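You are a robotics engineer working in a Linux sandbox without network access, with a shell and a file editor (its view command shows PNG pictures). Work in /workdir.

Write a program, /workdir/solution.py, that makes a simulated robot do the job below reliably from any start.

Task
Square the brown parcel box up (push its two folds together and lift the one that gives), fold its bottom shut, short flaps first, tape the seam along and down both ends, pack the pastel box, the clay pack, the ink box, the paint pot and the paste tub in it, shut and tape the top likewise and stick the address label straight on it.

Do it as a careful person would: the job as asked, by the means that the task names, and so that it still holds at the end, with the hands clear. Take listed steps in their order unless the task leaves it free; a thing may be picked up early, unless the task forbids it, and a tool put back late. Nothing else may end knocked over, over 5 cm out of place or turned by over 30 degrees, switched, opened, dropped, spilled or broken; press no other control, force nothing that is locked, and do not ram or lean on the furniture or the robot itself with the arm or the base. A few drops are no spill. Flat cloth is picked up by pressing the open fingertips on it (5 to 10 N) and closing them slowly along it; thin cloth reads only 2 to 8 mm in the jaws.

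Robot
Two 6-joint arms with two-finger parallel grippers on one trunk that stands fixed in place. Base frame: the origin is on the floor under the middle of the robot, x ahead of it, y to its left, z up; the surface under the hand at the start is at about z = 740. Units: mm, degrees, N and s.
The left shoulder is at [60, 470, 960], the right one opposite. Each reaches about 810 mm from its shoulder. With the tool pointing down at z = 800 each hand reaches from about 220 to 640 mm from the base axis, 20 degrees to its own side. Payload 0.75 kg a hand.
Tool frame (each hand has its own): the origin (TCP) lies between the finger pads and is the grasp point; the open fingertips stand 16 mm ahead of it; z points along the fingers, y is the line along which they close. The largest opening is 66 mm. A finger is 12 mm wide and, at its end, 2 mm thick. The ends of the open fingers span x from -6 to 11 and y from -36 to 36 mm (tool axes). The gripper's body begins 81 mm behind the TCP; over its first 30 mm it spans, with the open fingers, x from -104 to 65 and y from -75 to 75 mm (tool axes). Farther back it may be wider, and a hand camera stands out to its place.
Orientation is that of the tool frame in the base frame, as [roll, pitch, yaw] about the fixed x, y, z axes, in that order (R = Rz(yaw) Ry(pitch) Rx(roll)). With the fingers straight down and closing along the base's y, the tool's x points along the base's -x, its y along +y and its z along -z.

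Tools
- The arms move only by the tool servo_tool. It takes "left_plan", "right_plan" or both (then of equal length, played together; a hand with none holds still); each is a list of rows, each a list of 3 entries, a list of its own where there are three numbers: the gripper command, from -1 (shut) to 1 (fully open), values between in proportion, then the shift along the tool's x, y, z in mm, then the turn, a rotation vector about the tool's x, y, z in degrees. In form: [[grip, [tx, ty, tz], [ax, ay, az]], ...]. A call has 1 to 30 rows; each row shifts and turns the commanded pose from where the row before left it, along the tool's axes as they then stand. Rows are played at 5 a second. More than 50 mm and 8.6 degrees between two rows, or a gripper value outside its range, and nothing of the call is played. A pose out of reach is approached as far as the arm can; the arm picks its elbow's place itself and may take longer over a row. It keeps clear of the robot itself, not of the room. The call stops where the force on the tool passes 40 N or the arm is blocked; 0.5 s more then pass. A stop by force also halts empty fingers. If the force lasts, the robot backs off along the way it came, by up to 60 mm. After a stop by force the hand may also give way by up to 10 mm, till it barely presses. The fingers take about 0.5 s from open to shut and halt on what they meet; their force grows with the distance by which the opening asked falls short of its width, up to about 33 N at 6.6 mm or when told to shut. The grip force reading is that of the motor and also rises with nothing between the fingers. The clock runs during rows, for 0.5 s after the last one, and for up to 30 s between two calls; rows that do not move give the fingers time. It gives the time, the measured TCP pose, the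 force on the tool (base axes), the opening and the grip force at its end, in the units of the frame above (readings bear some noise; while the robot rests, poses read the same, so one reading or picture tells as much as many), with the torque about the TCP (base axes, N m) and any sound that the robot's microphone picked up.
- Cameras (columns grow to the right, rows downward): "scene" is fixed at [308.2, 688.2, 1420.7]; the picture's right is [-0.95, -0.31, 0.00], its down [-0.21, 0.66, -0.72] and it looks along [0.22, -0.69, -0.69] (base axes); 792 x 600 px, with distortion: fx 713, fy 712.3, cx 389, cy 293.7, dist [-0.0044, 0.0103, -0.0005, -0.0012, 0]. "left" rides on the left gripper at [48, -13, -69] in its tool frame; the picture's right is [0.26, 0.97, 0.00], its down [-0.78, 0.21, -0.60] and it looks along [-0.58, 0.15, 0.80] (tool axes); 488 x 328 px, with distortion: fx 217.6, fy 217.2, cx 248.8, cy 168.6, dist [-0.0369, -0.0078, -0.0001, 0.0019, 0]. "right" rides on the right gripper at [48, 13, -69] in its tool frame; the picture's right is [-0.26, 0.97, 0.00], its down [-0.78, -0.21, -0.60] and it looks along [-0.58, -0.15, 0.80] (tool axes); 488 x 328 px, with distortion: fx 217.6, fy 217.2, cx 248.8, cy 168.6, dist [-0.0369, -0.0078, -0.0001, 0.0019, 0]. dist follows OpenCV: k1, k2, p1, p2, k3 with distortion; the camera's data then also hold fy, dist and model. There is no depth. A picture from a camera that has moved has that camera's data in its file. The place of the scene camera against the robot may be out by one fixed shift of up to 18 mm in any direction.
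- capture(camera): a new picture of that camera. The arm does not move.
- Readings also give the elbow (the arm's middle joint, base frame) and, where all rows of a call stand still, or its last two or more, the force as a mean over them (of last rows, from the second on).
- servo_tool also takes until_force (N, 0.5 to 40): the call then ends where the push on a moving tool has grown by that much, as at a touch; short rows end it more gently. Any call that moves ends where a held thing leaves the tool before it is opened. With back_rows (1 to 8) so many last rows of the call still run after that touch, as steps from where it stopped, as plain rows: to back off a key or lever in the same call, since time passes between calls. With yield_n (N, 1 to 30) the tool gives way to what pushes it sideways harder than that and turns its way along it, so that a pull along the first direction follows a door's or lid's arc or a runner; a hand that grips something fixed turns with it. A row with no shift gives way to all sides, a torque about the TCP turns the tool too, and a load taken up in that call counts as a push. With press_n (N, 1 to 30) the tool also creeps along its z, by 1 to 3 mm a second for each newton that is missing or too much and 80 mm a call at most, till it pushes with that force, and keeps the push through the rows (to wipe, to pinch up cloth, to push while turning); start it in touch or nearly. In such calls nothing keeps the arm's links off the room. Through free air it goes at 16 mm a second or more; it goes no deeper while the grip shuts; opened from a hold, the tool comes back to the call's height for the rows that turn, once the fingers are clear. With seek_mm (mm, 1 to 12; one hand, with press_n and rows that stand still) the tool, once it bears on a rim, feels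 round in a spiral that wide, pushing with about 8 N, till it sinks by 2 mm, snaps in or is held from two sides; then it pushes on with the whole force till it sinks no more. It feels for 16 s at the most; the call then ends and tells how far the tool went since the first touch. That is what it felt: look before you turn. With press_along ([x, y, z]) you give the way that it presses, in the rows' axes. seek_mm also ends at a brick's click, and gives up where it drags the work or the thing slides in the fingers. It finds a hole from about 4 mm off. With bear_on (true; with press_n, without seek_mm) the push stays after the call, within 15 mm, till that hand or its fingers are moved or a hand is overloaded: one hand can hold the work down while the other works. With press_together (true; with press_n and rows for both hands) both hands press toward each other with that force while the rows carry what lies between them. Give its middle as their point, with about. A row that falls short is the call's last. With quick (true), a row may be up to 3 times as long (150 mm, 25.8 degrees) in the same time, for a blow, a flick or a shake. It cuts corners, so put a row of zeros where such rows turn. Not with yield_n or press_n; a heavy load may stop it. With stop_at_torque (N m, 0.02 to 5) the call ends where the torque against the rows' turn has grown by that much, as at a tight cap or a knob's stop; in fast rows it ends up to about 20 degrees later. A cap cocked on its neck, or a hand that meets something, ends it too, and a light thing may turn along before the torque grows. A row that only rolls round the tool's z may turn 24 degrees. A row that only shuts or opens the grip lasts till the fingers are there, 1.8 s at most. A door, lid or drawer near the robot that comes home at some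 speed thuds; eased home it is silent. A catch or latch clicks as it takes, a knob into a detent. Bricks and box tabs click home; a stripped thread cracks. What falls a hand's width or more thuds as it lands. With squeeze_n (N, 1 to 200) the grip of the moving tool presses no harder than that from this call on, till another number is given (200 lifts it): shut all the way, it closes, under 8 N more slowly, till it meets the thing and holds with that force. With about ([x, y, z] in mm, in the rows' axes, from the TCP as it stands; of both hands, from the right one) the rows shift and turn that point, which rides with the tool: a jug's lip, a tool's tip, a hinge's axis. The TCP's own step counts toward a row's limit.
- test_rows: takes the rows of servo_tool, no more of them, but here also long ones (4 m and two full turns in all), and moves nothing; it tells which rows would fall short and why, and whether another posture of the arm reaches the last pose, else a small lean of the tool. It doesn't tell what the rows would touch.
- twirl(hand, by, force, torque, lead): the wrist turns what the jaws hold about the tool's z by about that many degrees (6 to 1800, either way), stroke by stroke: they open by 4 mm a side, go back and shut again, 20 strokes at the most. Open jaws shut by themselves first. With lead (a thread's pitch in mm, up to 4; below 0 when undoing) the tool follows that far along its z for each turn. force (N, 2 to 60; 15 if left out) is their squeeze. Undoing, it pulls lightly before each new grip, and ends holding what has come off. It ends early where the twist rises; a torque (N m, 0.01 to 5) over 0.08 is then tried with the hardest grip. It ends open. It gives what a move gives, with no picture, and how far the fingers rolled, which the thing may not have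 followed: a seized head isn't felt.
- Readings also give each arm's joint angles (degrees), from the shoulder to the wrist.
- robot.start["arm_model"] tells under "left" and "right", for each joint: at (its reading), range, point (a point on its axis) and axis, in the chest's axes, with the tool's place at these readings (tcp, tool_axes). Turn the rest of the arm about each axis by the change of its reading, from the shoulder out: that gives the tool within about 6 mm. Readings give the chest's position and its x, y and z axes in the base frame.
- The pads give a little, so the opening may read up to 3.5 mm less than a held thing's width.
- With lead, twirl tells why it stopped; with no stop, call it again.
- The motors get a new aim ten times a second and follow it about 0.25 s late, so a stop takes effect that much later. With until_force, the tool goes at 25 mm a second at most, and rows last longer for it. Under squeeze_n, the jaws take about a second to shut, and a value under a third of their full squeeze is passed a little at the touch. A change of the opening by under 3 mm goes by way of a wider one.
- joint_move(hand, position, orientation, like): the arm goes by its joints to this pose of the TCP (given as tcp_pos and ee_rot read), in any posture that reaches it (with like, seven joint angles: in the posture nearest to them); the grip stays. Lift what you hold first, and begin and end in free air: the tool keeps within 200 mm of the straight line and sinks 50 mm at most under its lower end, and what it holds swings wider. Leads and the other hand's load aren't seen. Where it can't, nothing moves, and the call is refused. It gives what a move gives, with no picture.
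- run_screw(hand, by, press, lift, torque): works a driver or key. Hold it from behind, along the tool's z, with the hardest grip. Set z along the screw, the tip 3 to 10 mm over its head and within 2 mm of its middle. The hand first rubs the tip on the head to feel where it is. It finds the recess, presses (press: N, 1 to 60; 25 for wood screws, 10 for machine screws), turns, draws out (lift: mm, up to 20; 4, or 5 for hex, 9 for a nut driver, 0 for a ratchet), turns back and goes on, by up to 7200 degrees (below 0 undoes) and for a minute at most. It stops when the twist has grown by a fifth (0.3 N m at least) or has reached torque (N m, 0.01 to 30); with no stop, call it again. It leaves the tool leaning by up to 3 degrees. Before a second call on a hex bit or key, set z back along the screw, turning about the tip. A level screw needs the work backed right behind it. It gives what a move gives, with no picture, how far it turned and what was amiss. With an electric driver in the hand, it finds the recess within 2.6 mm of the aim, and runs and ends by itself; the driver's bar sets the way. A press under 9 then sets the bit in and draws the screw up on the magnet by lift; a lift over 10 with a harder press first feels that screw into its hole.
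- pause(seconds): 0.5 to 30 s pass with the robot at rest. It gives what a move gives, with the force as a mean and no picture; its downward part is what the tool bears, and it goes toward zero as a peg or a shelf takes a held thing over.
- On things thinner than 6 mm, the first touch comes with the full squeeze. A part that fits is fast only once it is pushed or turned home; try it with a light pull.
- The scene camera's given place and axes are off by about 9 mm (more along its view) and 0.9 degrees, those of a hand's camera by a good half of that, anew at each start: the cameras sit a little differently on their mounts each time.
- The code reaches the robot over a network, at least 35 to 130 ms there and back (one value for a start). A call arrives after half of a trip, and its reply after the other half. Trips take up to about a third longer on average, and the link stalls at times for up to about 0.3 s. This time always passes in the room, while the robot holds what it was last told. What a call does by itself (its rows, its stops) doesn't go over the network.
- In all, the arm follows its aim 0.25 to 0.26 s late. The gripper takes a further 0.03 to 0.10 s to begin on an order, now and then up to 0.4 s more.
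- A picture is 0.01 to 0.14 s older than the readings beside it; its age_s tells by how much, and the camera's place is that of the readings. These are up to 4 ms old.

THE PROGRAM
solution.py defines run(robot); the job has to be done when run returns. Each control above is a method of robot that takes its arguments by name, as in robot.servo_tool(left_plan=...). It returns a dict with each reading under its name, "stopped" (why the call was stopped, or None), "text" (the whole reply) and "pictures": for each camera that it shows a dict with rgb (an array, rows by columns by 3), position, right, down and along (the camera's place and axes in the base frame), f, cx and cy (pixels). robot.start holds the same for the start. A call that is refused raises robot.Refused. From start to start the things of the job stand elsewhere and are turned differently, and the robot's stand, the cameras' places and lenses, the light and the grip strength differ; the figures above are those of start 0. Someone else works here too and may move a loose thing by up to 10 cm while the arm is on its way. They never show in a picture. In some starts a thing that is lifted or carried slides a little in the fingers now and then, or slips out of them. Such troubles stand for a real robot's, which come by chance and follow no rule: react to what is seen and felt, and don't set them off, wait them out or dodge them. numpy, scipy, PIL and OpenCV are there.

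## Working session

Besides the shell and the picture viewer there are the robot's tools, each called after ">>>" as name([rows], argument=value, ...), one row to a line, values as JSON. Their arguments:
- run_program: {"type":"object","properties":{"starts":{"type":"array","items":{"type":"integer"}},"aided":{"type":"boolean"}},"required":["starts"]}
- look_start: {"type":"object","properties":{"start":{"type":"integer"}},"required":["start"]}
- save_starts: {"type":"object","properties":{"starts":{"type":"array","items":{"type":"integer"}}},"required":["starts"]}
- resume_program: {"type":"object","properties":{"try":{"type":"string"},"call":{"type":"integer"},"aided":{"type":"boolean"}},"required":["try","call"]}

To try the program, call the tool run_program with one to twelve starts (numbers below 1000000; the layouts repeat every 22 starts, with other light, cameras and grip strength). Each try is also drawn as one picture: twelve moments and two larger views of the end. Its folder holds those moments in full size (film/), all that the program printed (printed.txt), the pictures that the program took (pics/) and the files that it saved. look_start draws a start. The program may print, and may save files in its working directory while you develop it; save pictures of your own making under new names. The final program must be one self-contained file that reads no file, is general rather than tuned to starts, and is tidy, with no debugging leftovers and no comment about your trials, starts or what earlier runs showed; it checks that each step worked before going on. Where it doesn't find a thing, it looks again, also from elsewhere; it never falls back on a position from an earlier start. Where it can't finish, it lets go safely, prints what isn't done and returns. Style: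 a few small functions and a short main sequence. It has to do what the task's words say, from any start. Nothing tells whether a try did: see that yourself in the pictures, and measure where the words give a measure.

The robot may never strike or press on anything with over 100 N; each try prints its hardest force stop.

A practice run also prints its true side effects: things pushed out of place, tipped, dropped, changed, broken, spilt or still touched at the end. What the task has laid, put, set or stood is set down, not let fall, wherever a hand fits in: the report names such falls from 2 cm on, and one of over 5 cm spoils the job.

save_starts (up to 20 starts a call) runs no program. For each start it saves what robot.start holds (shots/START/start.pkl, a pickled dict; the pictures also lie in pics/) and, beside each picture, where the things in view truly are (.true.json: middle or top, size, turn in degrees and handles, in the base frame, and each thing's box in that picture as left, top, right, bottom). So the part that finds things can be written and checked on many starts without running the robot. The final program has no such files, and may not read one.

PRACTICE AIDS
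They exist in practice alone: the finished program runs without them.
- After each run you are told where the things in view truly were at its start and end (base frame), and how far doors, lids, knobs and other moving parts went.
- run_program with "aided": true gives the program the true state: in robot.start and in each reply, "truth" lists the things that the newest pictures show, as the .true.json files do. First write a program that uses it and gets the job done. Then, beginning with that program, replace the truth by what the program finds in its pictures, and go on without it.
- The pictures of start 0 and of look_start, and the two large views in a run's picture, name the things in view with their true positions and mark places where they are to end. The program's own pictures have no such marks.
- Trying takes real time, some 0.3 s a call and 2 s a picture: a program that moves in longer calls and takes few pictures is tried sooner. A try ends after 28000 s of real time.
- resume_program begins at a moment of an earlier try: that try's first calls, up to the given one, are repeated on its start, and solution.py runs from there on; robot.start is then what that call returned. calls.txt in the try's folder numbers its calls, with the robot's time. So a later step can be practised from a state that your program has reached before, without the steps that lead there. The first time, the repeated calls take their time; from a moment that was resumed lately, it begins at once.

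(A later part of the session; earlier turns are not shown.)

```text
truly, parts that move: brown parcel box back bottom flap turns from 90 (shut) to 0 (open) degrees: 0 at the start, -10.6 to 90.3 on the way, 90 at the end; brown parcel box front bottom flap turns from 90 (shut) to 0 (open) degrees: 0 at the start, -4.5 to 90.3 on the way, 90.3 at the end; brown parcel box left bottom flap turns from 90 (shut) to 0 (open) degrees: 0 at the start, 0 to 112.7 on the way, 90 at the end; brown parcel box back wall turns from 90 (shut) to 0 (open) degrees: 178 at the start, 57.6 to 178 on the way, 91.3 at the end; brown parcel box left wall turns from 90 (shut) to 0 (open) degrees: 2 at the start, 2 to 122.4 on the way, 88.7 at the end; brown parcel box back top flap turns from 90 (shut) to 0 (open) degrees: 0 at the start, -3.1 to 3.6 on the way, -0.6 at the end; brown parcel box front top flap turns from 90 (shut) to 0 (open) degrees: 0 at the start, -3.4 to 7.4 on the way, 1.3 at the end; brown parcel box right top flap turns from 90 (shut) to 0 (open) degrees: -0 at the start, -0 to 0.3 on the way, 0.2 at the end
Letting go to look again: the roller does not run on the flaps.
Letting go to look again: the roller does not run on the flaps.
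Letting go to look again: the roller does not run on the flaps.
Letting go to look again: the roller does not run on the flaps.
EXC tape_bottom Trouble('the tape does not stick from end to end')

start 72: the program ran to its end; ended at 1021 s after 550 calls; force stops 0; side effects: none; picture: runs/096_start72/film.png
truly, at the start (base frame, mm): pastel box middle [370.0, 366.0, 757.0], turned 63.0 degrees; brown parcel box inside top [425.0, -75.0, 823.0], turned -90.0 degrees; clay pack middle [421.0, 290.0, 760.0], turned 63.0 degrees; ink box middle [490.0, 249.0, 773.0], turned 63.0 degrees; paint pot middle [468.0, 384.0, 769.0], turned 153.0 degrees; paste tub middle [533.0, 334.0, 764.0], turned 153.0 degrees; address label middle [679.0, -230.0, 815.0], turned -90.0 degrees; brown parcel box left bottom flap middle [383.0, -45.0, 748.0], turned to 0.0 degrees (shut 90.0, open 0.0); brown parcel box front bottom flap middle [379.0, -75.0, 742.0], turned to 0.0 degrees (shut 90.0, open 0.0); brown parcel box back bottom flap middle [379.0, -235.0, 751.0], turned to 0.0 degrees (shut 90.0, open 0.0); brown parcel box left wall middle [465.0, -45.0, 748.0], turned to 2.0 degrees (shut 90.0, open 0.0); brown parcel box right bottom flap middle [383.0, -265.0, 745.0], turned to -0.0 degrees (shut 90.0, open 0.0); goods tray middle [441.0, 330.0, 745.0], turned 63.0 degrees; brown parcel box back wall middle [465.0, -235.0, 751.0], turned to 178.0 degrees (shut 90.0, open 0.0); brown parcel box right wall middle [465.0, -265.0, 745.0], turned to 2.0 degrees (shut 90.0, open 0.0); brown parcel box left top flap middle [547.0, -45.0, 748.0], turned to 0.0 degrees (shut 90.0, open 0.0)
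truly, at the end (base frame, mm): brown parcel box middle [406.0, 116.0, 787.0], turned -8.0 degrees; address label middle [398.0, -7.0, 835.0], turned -97.0 degrees; red tape gun middle [496.0, -438.0, 769.0], turned -7.0 degrees; goods tray middle [441.0, 330.0, 745.0], turned 63.0 degrees; brown parcel box front top flap middle [401.0, 76.0, 833.0], turned to 90.2 degrees (shut 90.0, open 0.0); brown parcel box left top flap middle [326.0, 45.0, 829.0], turned to 89.9 degrees (shut 90.0, open 0.0); teal t-shirt middle [674.0, -670.0, 775.0]; brown parcel box left wall middle [286.0, 50.0, 787.0], turned to 89.2 degrees (shut 90.0, open 0.0); label feeder middle [705.0, -230.0, 777.0], turned -90.0 degrees; brown parcel box right top flap middle [467.0, 25.0, 829.0], turned to 89.9 degrees (shut 90.0, open 0.0); brown parcel box back top flap middle [392.0, -6.0, 833.0], turned to 90.0 degrees (shut 90.0, open 0.0); brown parcel box right wall middle [507.0, 20.0, 787.0], turned to 89.2 degrees (shut 90.0, open 0.0); brown parcel box back wall middle [387.0, -46.0, 787.0], turned to 90.8 degrees (shut 90.0, open 0.0)
truly, parts that move: brown parcel box left bottom flap turns from 90 (shut) to 0 (open) degrees: 0 at the start, 0 to 114.8 on the way, 89.7 at the end; brown parcel box front bottom flap turns from 90 (shut) to 0 (open) degrees: 0 at the start, -4.4 to 90.3 on the way, 90 at the end; brown parcel box back bottom flap turns from 90 (shut) to 0 (open) degrees: 0 at the start, -10.8 to 90.3 on the way, 90 at the end; brown parcel box left wall turns from 90 (shut) to 0 (open) degrees: 2 at the start, 2 to 122.9 on the way, 89.2 at the end; brown parcel box right bottom flap turns from 90 (shut) to 0 (open) degrees: -0 at the start, -1.5 to 108.5 on the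 way, 89.7 at the end; brown parcel box back wall turns from 90 (shut) to 0 (open) degrees: 178 at the start, 57.1 to 178 on the way, 90.8 at the end; brown parcel box right wall turns from 90 (shut) to 0 (open) degrees: 2 at the start, 2 to 122.9 on the way, 89.2 at the end; brown parcel box left top flap turns from 90 (shut) to 0 (open) degrees: 0 at the start, -1.1 to 108.4 on the way, 89.9 at the end
DONE 1667s

start 77: the program ran to its end; ended at 816 s after 415 calls; force stops 0; side effects: none; picture: runs/096_start77/film.png
truly, at the start (base frame, mm): brown parcel box middle [465.0, -25.0, 742.0], turned -90.0 degrees; pastel box middle [524.0, 411.0, 757.0], turned 19.0 degrees; brown parcel box inside top [425.0, -25.0, 823.0], turned -90.0 degrees; clay pack middle [508.0, 320.0, 760.0], turned 19.0 degrees; ink box middle [529.0, 243.0, 773.0], turned 19.0 degrees; paint pot middle [607.0, 355.0, 769.0], turned 109.0 degrees; paste tub middle [619.0, 274.0, 764.0], turned 109.0 degrees; address label middle [679.0, -180.0, 815.0], turned -90.0 degrees; brown parcel box front bottom flap middle [379.0, -25.0, 742.0], turned to 0.0 degrees (shut 90.0, open 0.0); brown parcel box left bottom flap middle [383.0, 5.0, 748.0], turned to 0.0 degrees (shut 90.0, open 0.0); brown parcel box back bottom flap middle [379.0, -185.0, 751.0], turned to 0.0 degrees (shut 90.0, open 0.0); brown parcel box left wall middle [465.0, 5.0, 748.0], turned to 2.0 degrees (shut 90.0, open 0.0); brown parcel box back wall middle [465.0, -185.0, 751.0], turned to 178.0 degrees (shut 90.0, open 0.0); goods tray middle [550.0, 335.0, 745.0], turned 19.0 degrees; brown parcel box left top flap middle [547.0, 5.0, 748.0], turned to 0.0 degrees (shut 90.0, open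 0.0); brown parcel box front top flap middle [551.0, -25.0, 742.0], turned to 0.0 degrees (shut 90.0, open 0.0)
truly, at the end (base frame, mm): brown parcel box middle [459.0, -1.0, 866.0], turned 146.0 degrees; pastel box middle [524.0, 411.0, 757.0], turned 19.0 degrees; brown parcel box inside top [414.0, -69.0, 906.0], turned 146.0 degrees; clay pack middle [508.0, 320.0, 760.0], turned 19.0 degrees; ink box middle [529.0, 243.0, 773.0], turned 19.0 degrees; paint pot middle [607.0, 355.0, 769.0], turned 109.0 degrees; paste tub middle [619.0, 274.0, 764.0], turned 109.0 degrees; address label middle [679.0, -180.0, 815.0], turned -90.0 degrees; brown parcel box left bottom flap middle [472.0, -107.0, 908.0], turned to 90.0 degrees (shut 90.0, open 0.0); brown parcel box left wall middle [505.0, -131.0, 866.0], turned to 89.1 degrees (shut 90.0, open 0.0); brown parcel box right wall middle [320.0, -6.0, 866.0], turned to 89.1 degrees (shut 90.0, open 0.0); brown parcel box right bottom flap middle [353.0, -29.0, 908.0], turned to 90.0 degrees (shut 90.0, open 0.0); brown parcel box back bottom flap middle [389.0, -102.0, 912.0], turned to 89.6 degrees (shut 90.0, open 0.0); brown parcel box front bottom flap middle [436.0, -35.0, 912.0], turned to 90.3 degrees (shut 90.0, open 0.0); brown parcel box left top flap middle [505.0, -131.0, 784.0], turned to 0.0 degrees (shut 90.0, open 0.0); brown parcel box back wall middle [366.0, -136.0, 866.0], turned to 90.9 degrees (shut 90.0, open 0.0)
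truly, parts that move: brown parcel box front bottom flap turns from 90 (shut) to 0 (open) degrees: 0 at the start, -4.7 to 90.3 on the way, 90.3 at the end; brown parcel box left bottom flap turns from 90 (shut) to 0 (open) degrees: 0 at the start, 0 to 114.4 on the way, 90 at the end; brown parcel box back bottom flap turns from 90 (shut) to 0 (open) degrees: 0 at the start, -9.2 to 90.3 on the way, 89.6 at the end; brown parcel box left wall turns from 90 (shut) to 0 (open) degrees: 2 at the start, 2 to 123.9 on the way, 89.1 at the end; brown parcel box back wall turns from 90 (shut) to 0 (open) degrees: 178 at the start, 56.1 to 178 on the way, 90.9 at the end; brown parcel box left top flap turns from 90 (shut) to 0 (open) degrees: 0 at the start, 0 to 0 on the way, 0 at the end; brown parcel box front top flap turns from 90 (shut) to 0 (open) degrees: 0 at the start, -0.9 to 4.1 on the way, 1.4 at the end; brown parcel box back top flap turns from 90 (shut) to 0 (open) degrees: 0 at the start, -2.4 to 1.7 on the way, -0.7 at the end
EXC tape_bottom Trouble('the tape does not stick from end to end')

start 78: the program ran to its end; ended at 863 s after 427 calls; force stops 0; side effects: none; picture: runs/096_start78/film.png
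truly, at the start (base frame, mm): pastel box middle [510.0, 388.0, 757.0], turned 9.0 degrees; brown parcel box inside top [460.0, -77.0, 823.0], turned -86.0 degrees; clay pack middle [477.0, 302.0, 760.0], turned 9.0 degrees; ink box middle [484.0, 222.0, 773.0], turned 9.0 degrees; paint pot middle [581.0, 318.0, 769.0], turned 99.0 degrees; paste tub middle [578.0, 236.0, 764.0], turned 99.0 degrees; address label middle [682.0, -255.0, 815.0], turned -83.0 degrees; brown parcel box left bottom flap middle [416.0, -50.0, 748.0], turned to 0.0 degrees (shut 90.0, open 0.0); brown parcel box front bottom flap middle [414.0, -81.0, 742.0], turned to 0.0 degrees (shut 90.0, open 0.0); brown parcel box left wall middle [498.0, -45.0, 748.0], turned to 2.0 degrees (shut 90.0, open 0.0); brown parcel box back bottom flap middle [425.0, -240.0, 751.0], turned to 0.0 degrees (shut 90.0, open 0.0); brown parcel box back wall middle [511.0, -234.0, 751.0], turned to 178.0 degrees (shut 90.0, open 0.0); brown parcel box left top flap middle [580.0, -39.0, 748.0], turned to 0.0 degrees (shut 90.0, open 0.0); brown parcel box front top flap middle [586.0, -68.0, 742.0], turned to 0.0 degrees (shut 90.0, open 0.0); brown parcel box back top flap middle [598.0, -228.0, 751.0], turned to 0.0 degrees (shut 90.0, open 0.0); red tape gun middle [459.0, -426.0, 769.0], turned 16.0 degrees
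truly, at the end (base frame, mm): brown parcel box middle [440.0, -15.0, 866.0], turned 145.0 degrees; pastel box middle [510.0, 388.0, 757.0], turned 9.0 degrees; brown parcel box inside top [392.0, -82.0, 906.0], turned 145.0 degrees; clay pack middle [477.0, 302.0, 760.0], turned 9.0 degrees; ink box middle [484.0, 222.0, 773.0], turned 9.0 degrees; paint pot middle [581.0, 318.0, 769.0], turned 99.0 degrees; paste tub middle [578.0, 236.0, 764.0], turned 99.0 degrees; address label middle [682.0, -255.0, 815.0], turned -83.0 degrees; brown parcel box left bottom flap middle [450.0, -123.0, 908.0], turned to 90.0 degrees (shut 90.0, open 0.0); brown parcel box left wall middle [483.0, -147.0, 866.0], turned to 90.0 degrees (shut 90.0, open 0.0); brown parcel box right wall middle [301.0, -17.0, 866.0], turned to 90.0 degrees (shut 90.0, open 0.0); brown parcel box right bottom flap middle [334.0, -40.0, 908.0], turned to 90.0 degrees (shut 90.0, open 0.0); brown parcel box back bottom flap middle [369.0, -115.0, 912.0], turned to 89.6 degrees (shut 90.0, open 0.0); brown parcel box front bottom flap middle [416.0, -48.0, 912.0], turned to 90.3 degrees (shut 90.0, open 0.0); brown parcel box back wall middle [345.0, -149.0, 866.0], turned to 90.0 degrees (shut 90.0, open 0.0); brown parcel box left top flap middle [483.0, -147.0, 784.0], turned to 0.0 degrees (shut 90.0, open 0.0)
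truly, parts that move: brown parcel box left bottom flap turns from 90 (shut) to 0 (open) degrees: 0 at the start, 0 to 113 on the way, 90 at the end; brown parcel box front bottom flap turns from 90 (shut) to 0 (open) degrees: 0 at the start, -4.2 to 90.3 on the way, 90.3 at the end; brown parcel box left wall turns from 90 (shut) to 0 (open) degrees: 2 at the start, 2 to 123 on the way, 90 at the end; brown parcel box back bottom flap turns from 90 (shut) to 0 (open) degrees: 0 at the start, -9.5 to 90.3 on the way, 89.6 at the end; brown parcel box back wall turns from 90 (shut) to 0 (open) degrees: 178 at the start, 57 to 178 on the way, 90 at the end; brown parcel box left top flap turns from 90 (shut) to 0 (open) degrees: 0 at the start, 0 to 0 on the way, 0 at the end; brown parcel box front top flap turns from 90 (shut) to 0 (open) degrees: 0 at the start, -0.7 to 2 on the way, 2 at the end; brown parcel box back top flap turns from 90 (shut) to 0 (open) degrees: 0 at the start, -2.2 to 1.8 on the way, -0.8 at the end
EXC tape_bottom Trouble('the tape does not stick from end to end')

start 81: the program ran to its end; ended at 1070 s after 580 calls; force stops 0; side effects: none; picture: runs/096_start81/film.png
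truly, at the start (base frame, mm): brown parcel box middle [493.0, -125.0, 742.0], turned -102.0 degrees; pastel box middle [418.0, 248.0, 757.0], turned 154.0 degrees; brown parcel box inside top [454.0, -117.0, 823.0], turned -102.0 degrees; clay pack middle [493.0, 301.0, 760.0], turned 154.0 degrees; ink box middle [532.0, 371.0, 773.0], turned 154.0 degrees; paint pot middle [398.0, 347.0, 769.0], turned -116.0 degrees; paste tub middle [446.0, 412.0, 764.0], turned -116.0 degrees; address label middle [684.0, -272.0, 815.0], turned -108.0 degrees; brown parcel box left bottom flap middle [419.0, -78.0, 748.0], turned to 0.0 degrees (shut 90.0, open 0.0); brown parcel box front bottom flap middle [409.0, -107.0, 742.0], turned to 0.0 degrees (shut 90.0, open 0.0); brown parcel box back bottom flap middle [375.0, -263.0, 751.0], turned to 0.0 degrees (shut 90.0, open 0.0); brown parcel box left wall middle [500.0, -96.0, 748.0], turned to 2.0 degrees (shut 90.0, open 0.0); goods tray middle [452.0, 321.0, 745.0], turned 154.0 degrees; brown parcel box right bottom flap middle [372.0, -293.0, 745.0], turned to -0.0 degrees (shut 90.0, open 0.0); brown parcel box back wall middle [459.0, -281.0, 751.0], turned to 178.0 degrees (shut 90.0, open 0.0); brown parcel box right wall middle [452.0, -311.0, 745.0], turned to 2.0 degrees (shut 90.0, open 0.0)
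truly, at the end (base frame, mm): brown parcel box middle [404.0, 118.0, 787.0], turned -6.0 degrees; address label middle [400.0, -4.0, 835.0], turned -96.0 degrees; red tape gun middle [481.0, -485.0, 769.0], turned 1.0 degrees; goods tray middle [452.0, 321.0, 745.0], turned 155.0 degrees; brown parcel box front top flap middle [399.0, 78.0, 833.0], turned to 90.2 degrees (shut 90.0, open 0.0); brown parcel box left top flap middle [325.0, 45.0, 829.0], turned to 89.9 degrees (shut 90.0, open 0.0); teal t-shirt middle [674.0, -670.0, 775.0]; brown parcel box left wall middle [285.0, 49.0, 787.0], turned to 89.0 degrees (shut 90.0, open 0.0); brown parcel box right top flap middle [467.0, 28.0, 829.0], turned to 89.9 degrees (shut 90.0, open 0.0); label feeder middle [709.0, -280.0, 777.0], turned -108.0 degrees; brown parcel box back top flap middle [393.0, -4.0, 833.0], turned to 90.1 degrees (shut 90.0, open 0.0); brown parcel box right wall middle [507.0, 24.0, 787.0], turned to 89.0 degrees (shut 90.0, open 0.0)
truly, parts that move: brown parcel box left bottom flap turns from 90 (shut) to 0 (open) degrees: 0 at the start, 0 to 114.9 on the way, 89.7 at the end; brown parcel box front bottom flap turns from 90 (shut) to 0 (open) degrees: 0 at the start, -5.1 to 90.3 on the way, 90 at the end; brown parcel box back bottom flap turns from 90 (shut) to 0 (open) degrees: 0 at the start, -10.7 to 90.3 on the way, 90 at the end; brown parcel box left wall turns from 90 (shut) to 0 (open) degrees: 2 at the start, 2 to 123.4 on the way, 89 at the end; brown parcel box right bottom flap turns from 90 (shut) to 0 (open) degrees: -0 at the start, -0.9 to 108.8 on the way, 89.7 at the end; brown parcel box back wall turns from 90 (shut) to 0 (open) degrees: 178 at the start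, 56.6 to 178 on the way, 91 at the end; brown parcel box right wall turns from 90 (shut) to 0 (open) degrees: 2 at the start, 2 to 123.4 on the way, 89 at the end; brown parcel box right top flap turns from 90 (shut) to 0 (open) degrees: -0 at the start, -0 to 110.5 on the way, 89.9 at the end
Letting go to look again: I cannot find the ink box.
DONE 1803s

start 82: the program ran to its end; ended at 1366 s after 738 calls; force stops 0; side effects: none; picture: runs/096_start82/film.png
truly, at the start (base frame, mm): brown parcel box middle [465.0, -25.0, 742.0], turned -90.0 degrees; pastel box middle [394.0, 222.0, 757.0], turned 172.0 degrees; brown parcel box inside top [425.0, -25.0, 823.0], turned -90.0 degrees; clay pack middle [450.0, 295.0, 760.0], turned 172.0 degrees; ink box middle [465.0, 374.0, 773.0], turned 172.0 degrees; paint pot middle [346.0, 309.0, 769.0], turned -98.0 degrees; paste tub middle [371.0, 386.0, 764.0], turned -98.0 degrees; address label middle [679.0, -180.0, 815.0], turned -90.0 degrees; goods tray middle [405.0, 301.0, 745.0], turned 172.0 degrees; brown parcel box left bottom flap middle [383.0, 5.0, 748.0], turned to 0.0 degrees (shut 90.0, open 0.0); brown parcel box front bottom flap middle [379.0, -25.0, 742.0], turned to 0.0 degrees (shut 90.0, open 0.0); brown parcel box back bottom flap middle [379.0, -185.0, 751.0], turned to 0.0 degrees (shut 90.0, open 0.0); brown parcel box left wall middle [465.0, 5.0, 748.0], turned to 2.0 degrees (shut 90.0, open 0.0); brown parcel box right bottom flap middle [383.0, -215.0, 745.0], turned to -0.0 degrees (shut 90.0, open 0.0); brown parcel box left top flap middle [547.0, 5.0, 748.0], turned to 0.0 degrees (shut 90.0, open 0.0); brown parcel box back wall middle [465.0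, -185.0, 751.0], turned to 178.0 degrees (shut 90.0, open 0.0)
truly, at the end (base frame, mm): brown parcel box middle [404.0, 125.0, 787.0], turned -7.0 degrees; address label middle [397.0, 3.0, 835.0], turned -97.0 degrees; red tape gun middle [497.0, -383.0, 769.0], turned -1.0 degrees; goods tray middle [405.0, 301.0, 745.0], turned 172.0 degrees; brown parcel box front top flap middle [399.0, 84.0, 833.0], turned to 90.1 degrees (shut 90.0, open 0.0); brown parcel box left top flap middle [325.0, 52.0, 829.0], turned to 89.9 degrees (shut 90.0, open 0.0); teal t-shirt middle [674.0, -620.0, 775.0]; brown parcel box left wall middle [285.0, 56.0, 787.0], turned to 89.0 degrees (shut 90.0, open 0.0); label feeder middle [705.0, -180.0, 777.0], turned -90.0 degrees; brown parcel box right top flap middle [467.0, 34.0, 829.0], turned to 89.9 degrees (shut 90.0, open 0.0); brown parcel box back top flap middle [392.0, 2.0, 833.0], turned to 90.1 degrees (shut 90.0, open 0.0); brown parcel box back wall middle [388.0, -38.0, 787.0], turned to 91.0 degrees (shut 90.0, open 0.0); brown parcel box right wall middle [507.0, 30.0, 787.0], turned to 89.0 degrees (shut 90.0, open 0.0)
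truly, parts that move: brown parcel box left bottom flap turns from 90 (shut) to 0 (open) degrees: 0 at the start, 0 to 113 on the way, 89.7 at the end; brown parcel box front bottom flap turns from 90 (shut) to 0 (open) degrees: 0 at the start, -4 to 90.3 on the way, 90 at the end; brown parcel box back bottom flap turns from 90 (shut) to 0 (open) degrees: 0 at the start, -10.7 to 90.3 on the way, 90 at the end; brown parcel box left wall turns from 90 (shut) to 0 (open) degrees: 2 at the start, 2 to 124.3 on the way, 89 at the end; brown parcel box right bottom flap turns from 90 (shut) to 0 (open) degrees: -0 at the start, -1.5 to 108.6 on the way, 89.7 at the end; brown parcel box left top flap turns from 90 (shut) to 0 (open) degrees: 0 at the start, -0.1 to 104.4 on the way, 89.9 at the end; brown parcel box back wall turns from 90 (shut) to 0 (open) degrees: 178 at the start, 55.7 to 178 on the way, 91 at the end; brown parcel box right wall turns from 90 (shut) to 0 (open) degrees: 2 at the start, 2 to 124.3 on the way, 89 at the end
DONE 2223s

start 85: the program ran to its end; ended at 921 s after 505 calls; force stops 0; side effects: none; picture: runs/096_start85/film.png
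truly, at the start (base frame, mm): brown parcel box middle [502.0, -69.0, 742.0], turned -89.0 degrees; pastel box middle [452.0, 281.0, 757.0], turned 121.0 degrees; brown parcel box inside top [463.0, -69.0, 823.0], turned -89.0 degrees; clay pack middle [544.0, 283.0, 760.0], turned 121.0 degrees; ink box middle [615.0, 320.0, 773.0], turned 121.0 degrees; paint pot middle [491.0, 374.0, 769.0], turned -149.0 degrees; paste tub middle [567.0, 401.0, 764.0], turned -149.0 degrees; address label middle [679.0, -230.0, 815.0], turned -90.0 degrees; brown parcel box left bottom flap middle [420.0, -39.0, 748.0], turned to 0.0 degrees (shut 90.0, open 0.0); brown parcel box front bottom flap middle [416.0, -70.0, 742.0], turned to 0.0 degrees (shut 90.0, open 0.0); brown parcel box back bottom flap middle [418.0, -229.0, 751.0], turned to 0.0 degrees (shut 90.0, open 0.0); brown parcel box left wall middle [502.0, -38.0, 748.0], turned to 2.0 degrees (shut 90.0, open 0.0); brown parcel box right bottom flap middle [422.0, -260.0, 745.0], turned to -0.0 degrees (shut 90.0, open 0.0); brown parcel box back wall middle [504.0, -228.0, 751.0], turned to 178.0 degrees (shut 90.0, open 0.0); brown parcel box right wall middle [505.0, -259.0, 745.0], turned to 2.0 degrees (shut 90.0, open 0.0); goods tray middle [521.0, 322.0, 745.0], turned 121.0 degrees
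truly, at the end (base frame, mm): brown parcel box middle [450.0, -25.0, 787.0], turned -30.0 degrees; pastel box middle [382.0, -103.0, 758.0], turned 103.0 degrees; clay pack middle [464.0, -103.0, 761.0], turned -167.0 degrees; ink box middle [440.0, -171.0, 775.0], turned 105.0 degrees; paint pot middle [357.0, -12.0, 770.0], turned -119.0 degrees; address label middle [679.0, -230.0, 815.0], turned -90.0 degrees; brown parcel box back top flap middle [369.0, -168.0, 874.0], turned to -0.7 degrees (shut 90.0, open 0.0); brown parcel box left top flap middle [313.0, -42.0, 870.0], turned to 1.4 degrees (shut 90.0, open 0.0); brown parcel box front top flap middle [448.0, -28.0, 874.0], turned to 5.2 degrees (shut 90.0, open 0.0); brown parcel box back wall middle [369.0, -168.0, 787.0], turned to 90.1 degrees (shut 90.0, open 0.0); brown parcel box right top flap middle [506.0, -151.0, 870.0], turned to 1.4 degrees (shut 90.0, open 0.0); brown parcel box left wall middle [312.0, -41.0, 787.0], turned to 89.9 degrees (shut 90.0, open 0.0); brown parcel box right wall middle [507.0, -152.0, 787.0], turned to 89.9 degrees (shut 90.0, open 0.0); brown parcel box right bottom flap middle [471.0, -131.0, 745.0], turned to 89.7 degrees (shut 90.0, open 0.0); brown parcel box left bottom flap middle [347.0, -61.0, 745.0], turned to 89.7 degrees (shut 90.0, open 0.0); brown parcel box front bottom flap middle [430.0, -61.0, 742.0], turned to 90.0 degrees (shut 90.0, open 0.0)
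truly, parts that move: brown parcel box left bottom flap turns from 90 (shut) to 0 (open) degrees: 0 at the start, 0 to 116.9 on the way, 89.7 at the end; brown parcel box front bottom flap turns from 90 (shut) to 0 (open) degrees: 0 at the start, -4.3 to 90.3 on the way, 90 at the end; brown parcel box back bottom flap turns from 90 (shut) to 0 (open) degrees: 0 at the start, -10.9 to 90.3 on the way, 90 at the end; brown parcel box left wall turns from 90 (shut) to 0 (open) degrees: 2 at the start, 2 to 123.3 on the way, 89.9 at the end; brown parcel box right bottom flap turns from 90 (shut) to 0 (open) degrees: -0 at the start, -1.5 to 104.7 on the way, 89.7 at the end; brown parcel box back wall turns from 90 (shut) to 0 (open) degrees: 178 at the start, 56.7 to 178 on the way, 90.1 at the end; brown parcel box right wall turns from 90 (shut) to 0 (open) degrees: 2 at the start, 2 to 123.3 on the way, 89.9 at the end; brown parcel box right top flap turns from 90 (shut) to 0 (open) degrees: -0 at the start, -0 to 2.2 on the way, 1.4 at the end
Letting go to look again: the clay pack is no longer where it was.
Letting go to look again: stopped in row 11 (right hand): the arm was blocked (hand on something outside); the commanded pose is now the measured one.
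Letting go to look again: stopped in row 12 (right hand): the arm was blocked (hand on something outside); the commanded pose is now the measured one.
Letting go to look again: stopped in row 12 (right hand): the arm was blocked (hand on something outside); the commanded pose is now the measured one.
EXC fold_top Trouble('the flaps do not lie down')
```

```bash
cd /workdir && ls runs | tail -15 && wc -l src/*.py && for s in 58 77 78 51 69 82 71 66 68 72 81; do echo "== $s"; grep "NOTE tape" runs/096_start$s/log.txt | cut -c1-160 | head -10; done
```

```text
095_start58
095_start61
095_start62
096_start51
096_start58
096_start66
096_start68
096_start69
096_start71
096_start72
096_start77
096_start78
096_start81
096_start82
096_start85
  377 src/a_base.py
  297 src/b_vision.py
   86 src/c_models.py
  143 src/d_look.py
  199 src/e_box.py
  388 src/f_tape.py
  209 src/g_pack.py
  108 src/h_label.py
   18 src/z_main.py
 1825 total
== 58
 NOTE tape [59. 58. 58. 58. 62. 61. 61. 59. 59. 59. 69. -1. 14.] [[] [64]]
 NOTE tape [62. 60. 59. 59. 60. 60. 58. 58. 59. 59. 62. -1. 12.] [[] [64]]
 NOTE tape [60. 60. 59. 59. 61. 59. 58. 59. 60. 60. 60. 1. 7.] [[] [64]]
 NOTE tape [61. 60. 59. 59. 61. 60. 58. 58. 59. 60. 61. -1. 7.] [[] [64]]
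== 77
 NOTE tape [58. 58. 57. 57. 56. 59. 59. 57. 58. 58. 62. -1. 15.] [[] [64]]
 NOTE tape [58. 59. 58. 57. 56. 59. 58. 57. 60. 57. 65. -0. 17.] [[] [64]]
 NOTE tape [58. 59. 58. 58. 59. 60. 59. 57. 59. 56. 61. 4. 10.] [[] [64]]
 NOTE tape [60. 62. 57. 58. 60. 61. 58. 56. 58. 58. 62. 0. 15.] [[] [64]]
== 78
 NOTE tape [60. 60. 59. 59. 57. 58. 58. 56. 57. 59. 59. -1. 17.] [[20] [40]]
 NOTE tape [62. 58. 59. 59. 58. 59. 57. 56. 57. 58. 58. -0. 21.] [[20] [64]]
 NOTE tape [58. 57. 58. 57. 57. 60. 56. 56. 56. 60. 59. -1. 17.] [[16] [64]]
 NOTE tape [59. 60. 59. 57. 57. 57. 57. 56. 58. 58. 60. -1. 20.] [[16] [64]]
== 51
 NOTE tape [56. 57. 58. 56. 57. 58. 56. 56. 56. 58. 59. 0. 21.] [[] [68]]
 NOTE tape [59. 58. 57. 57. 57. 58. 57. 56. 56. 57. 57. 0. 26.] [[16] [72]]
 NOTE tape [57. 57. 57. 57. 57. 58. 57. 56. 57. 58. 57. 58. 22.] [[36] [68]]
 NOTE tape [56. 56. 56. 58. 58. 59. 57. 56. 57. 57. 57. 1. 20.] [[88] [88]]
 NOTE tape [55. 56. 56. 58. 59. 58. 58. 56. 55. 57. 57. 0. 20.] [[88] [88]]
 NOTE tape [54. 55. 55. 57. 59. 59. 56. 56. 56. 56. 58. 0. 21.] [[88] [88]]
== 69
 NOTE tape [60. 59. 58. 57. 56. 59. 56. 55. 56. 57. 57. 1. 20.] [[] [56]]
 NOTE tape [60. 59. 60. 57. 58. 59. 56. 56. 57. 58. 57. 1. 18.] [[] [60]]
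== 82
 NOTE tape [60. 57. 57. 55. 58. 58. 58. 56. 59. 59. 62. 51. 17.] [[60] [44]]
 NOTE tape [58. 57. 58. 58. 62. 61. 60. 59. 57. 56. 57. -0. 22.] [[88] [88]]
 NOTE tape [58. 59. 59. 57. 61. 60. 57. 58. 57. 58. 57. 0. 25.] [[88] [88]]
 NOTE tape [56. 56. 57. 58. 62. 59. 59. 57. 57. 56. 57. 38. 25.] [[88] [88]]
== 71
 NOTE tape [60. 58. 59. 56. 58. 57. 58. 57. 56. 57. 57. -0. 19.] [[] [60]]
== 66
 NOTE tape [60. 59. 62. 60. 61. 62. 59. 60. 59. 61. 63. 54. 25.] [[56] [68]]
 NOTE tape [60. 59. 59. 61. 62. 58. 63. 60. 60. 61. 58. 49. 21.] [[88] [88]]
== 68
 NOTE tape [59. 59. 60. 57. 60. 58. 56. 57. 58. 58. 58. 58. 22.] [[56] [64]]
 NOTE tape [58. 56. 57. 56. 59. 57. 58. 57. 57. 57. 57. 47. 21.] [[88] [88]]
== 72
 NOTE tape [59. 59. 59. 58. 58. 60. 58. 58. 60. 60. 61. 50. 21.] [[56] [48]]
 NOTE tape [59. 59. 59. 59. 61. 62. 60. 58. 58. 60. 59. 46. 18.] [[88] [88]]
== 81
 NOTE tape [60. 58. 59. 57. 56. 56. 59. 57. 57. 57. 64. 53. 18.] [[60] [44]]
 NOTE tape [56. 57. 60. 59. 60. 61. 58. 58. 58. 57. 57. 45. 19.] [[88] [88]]
```

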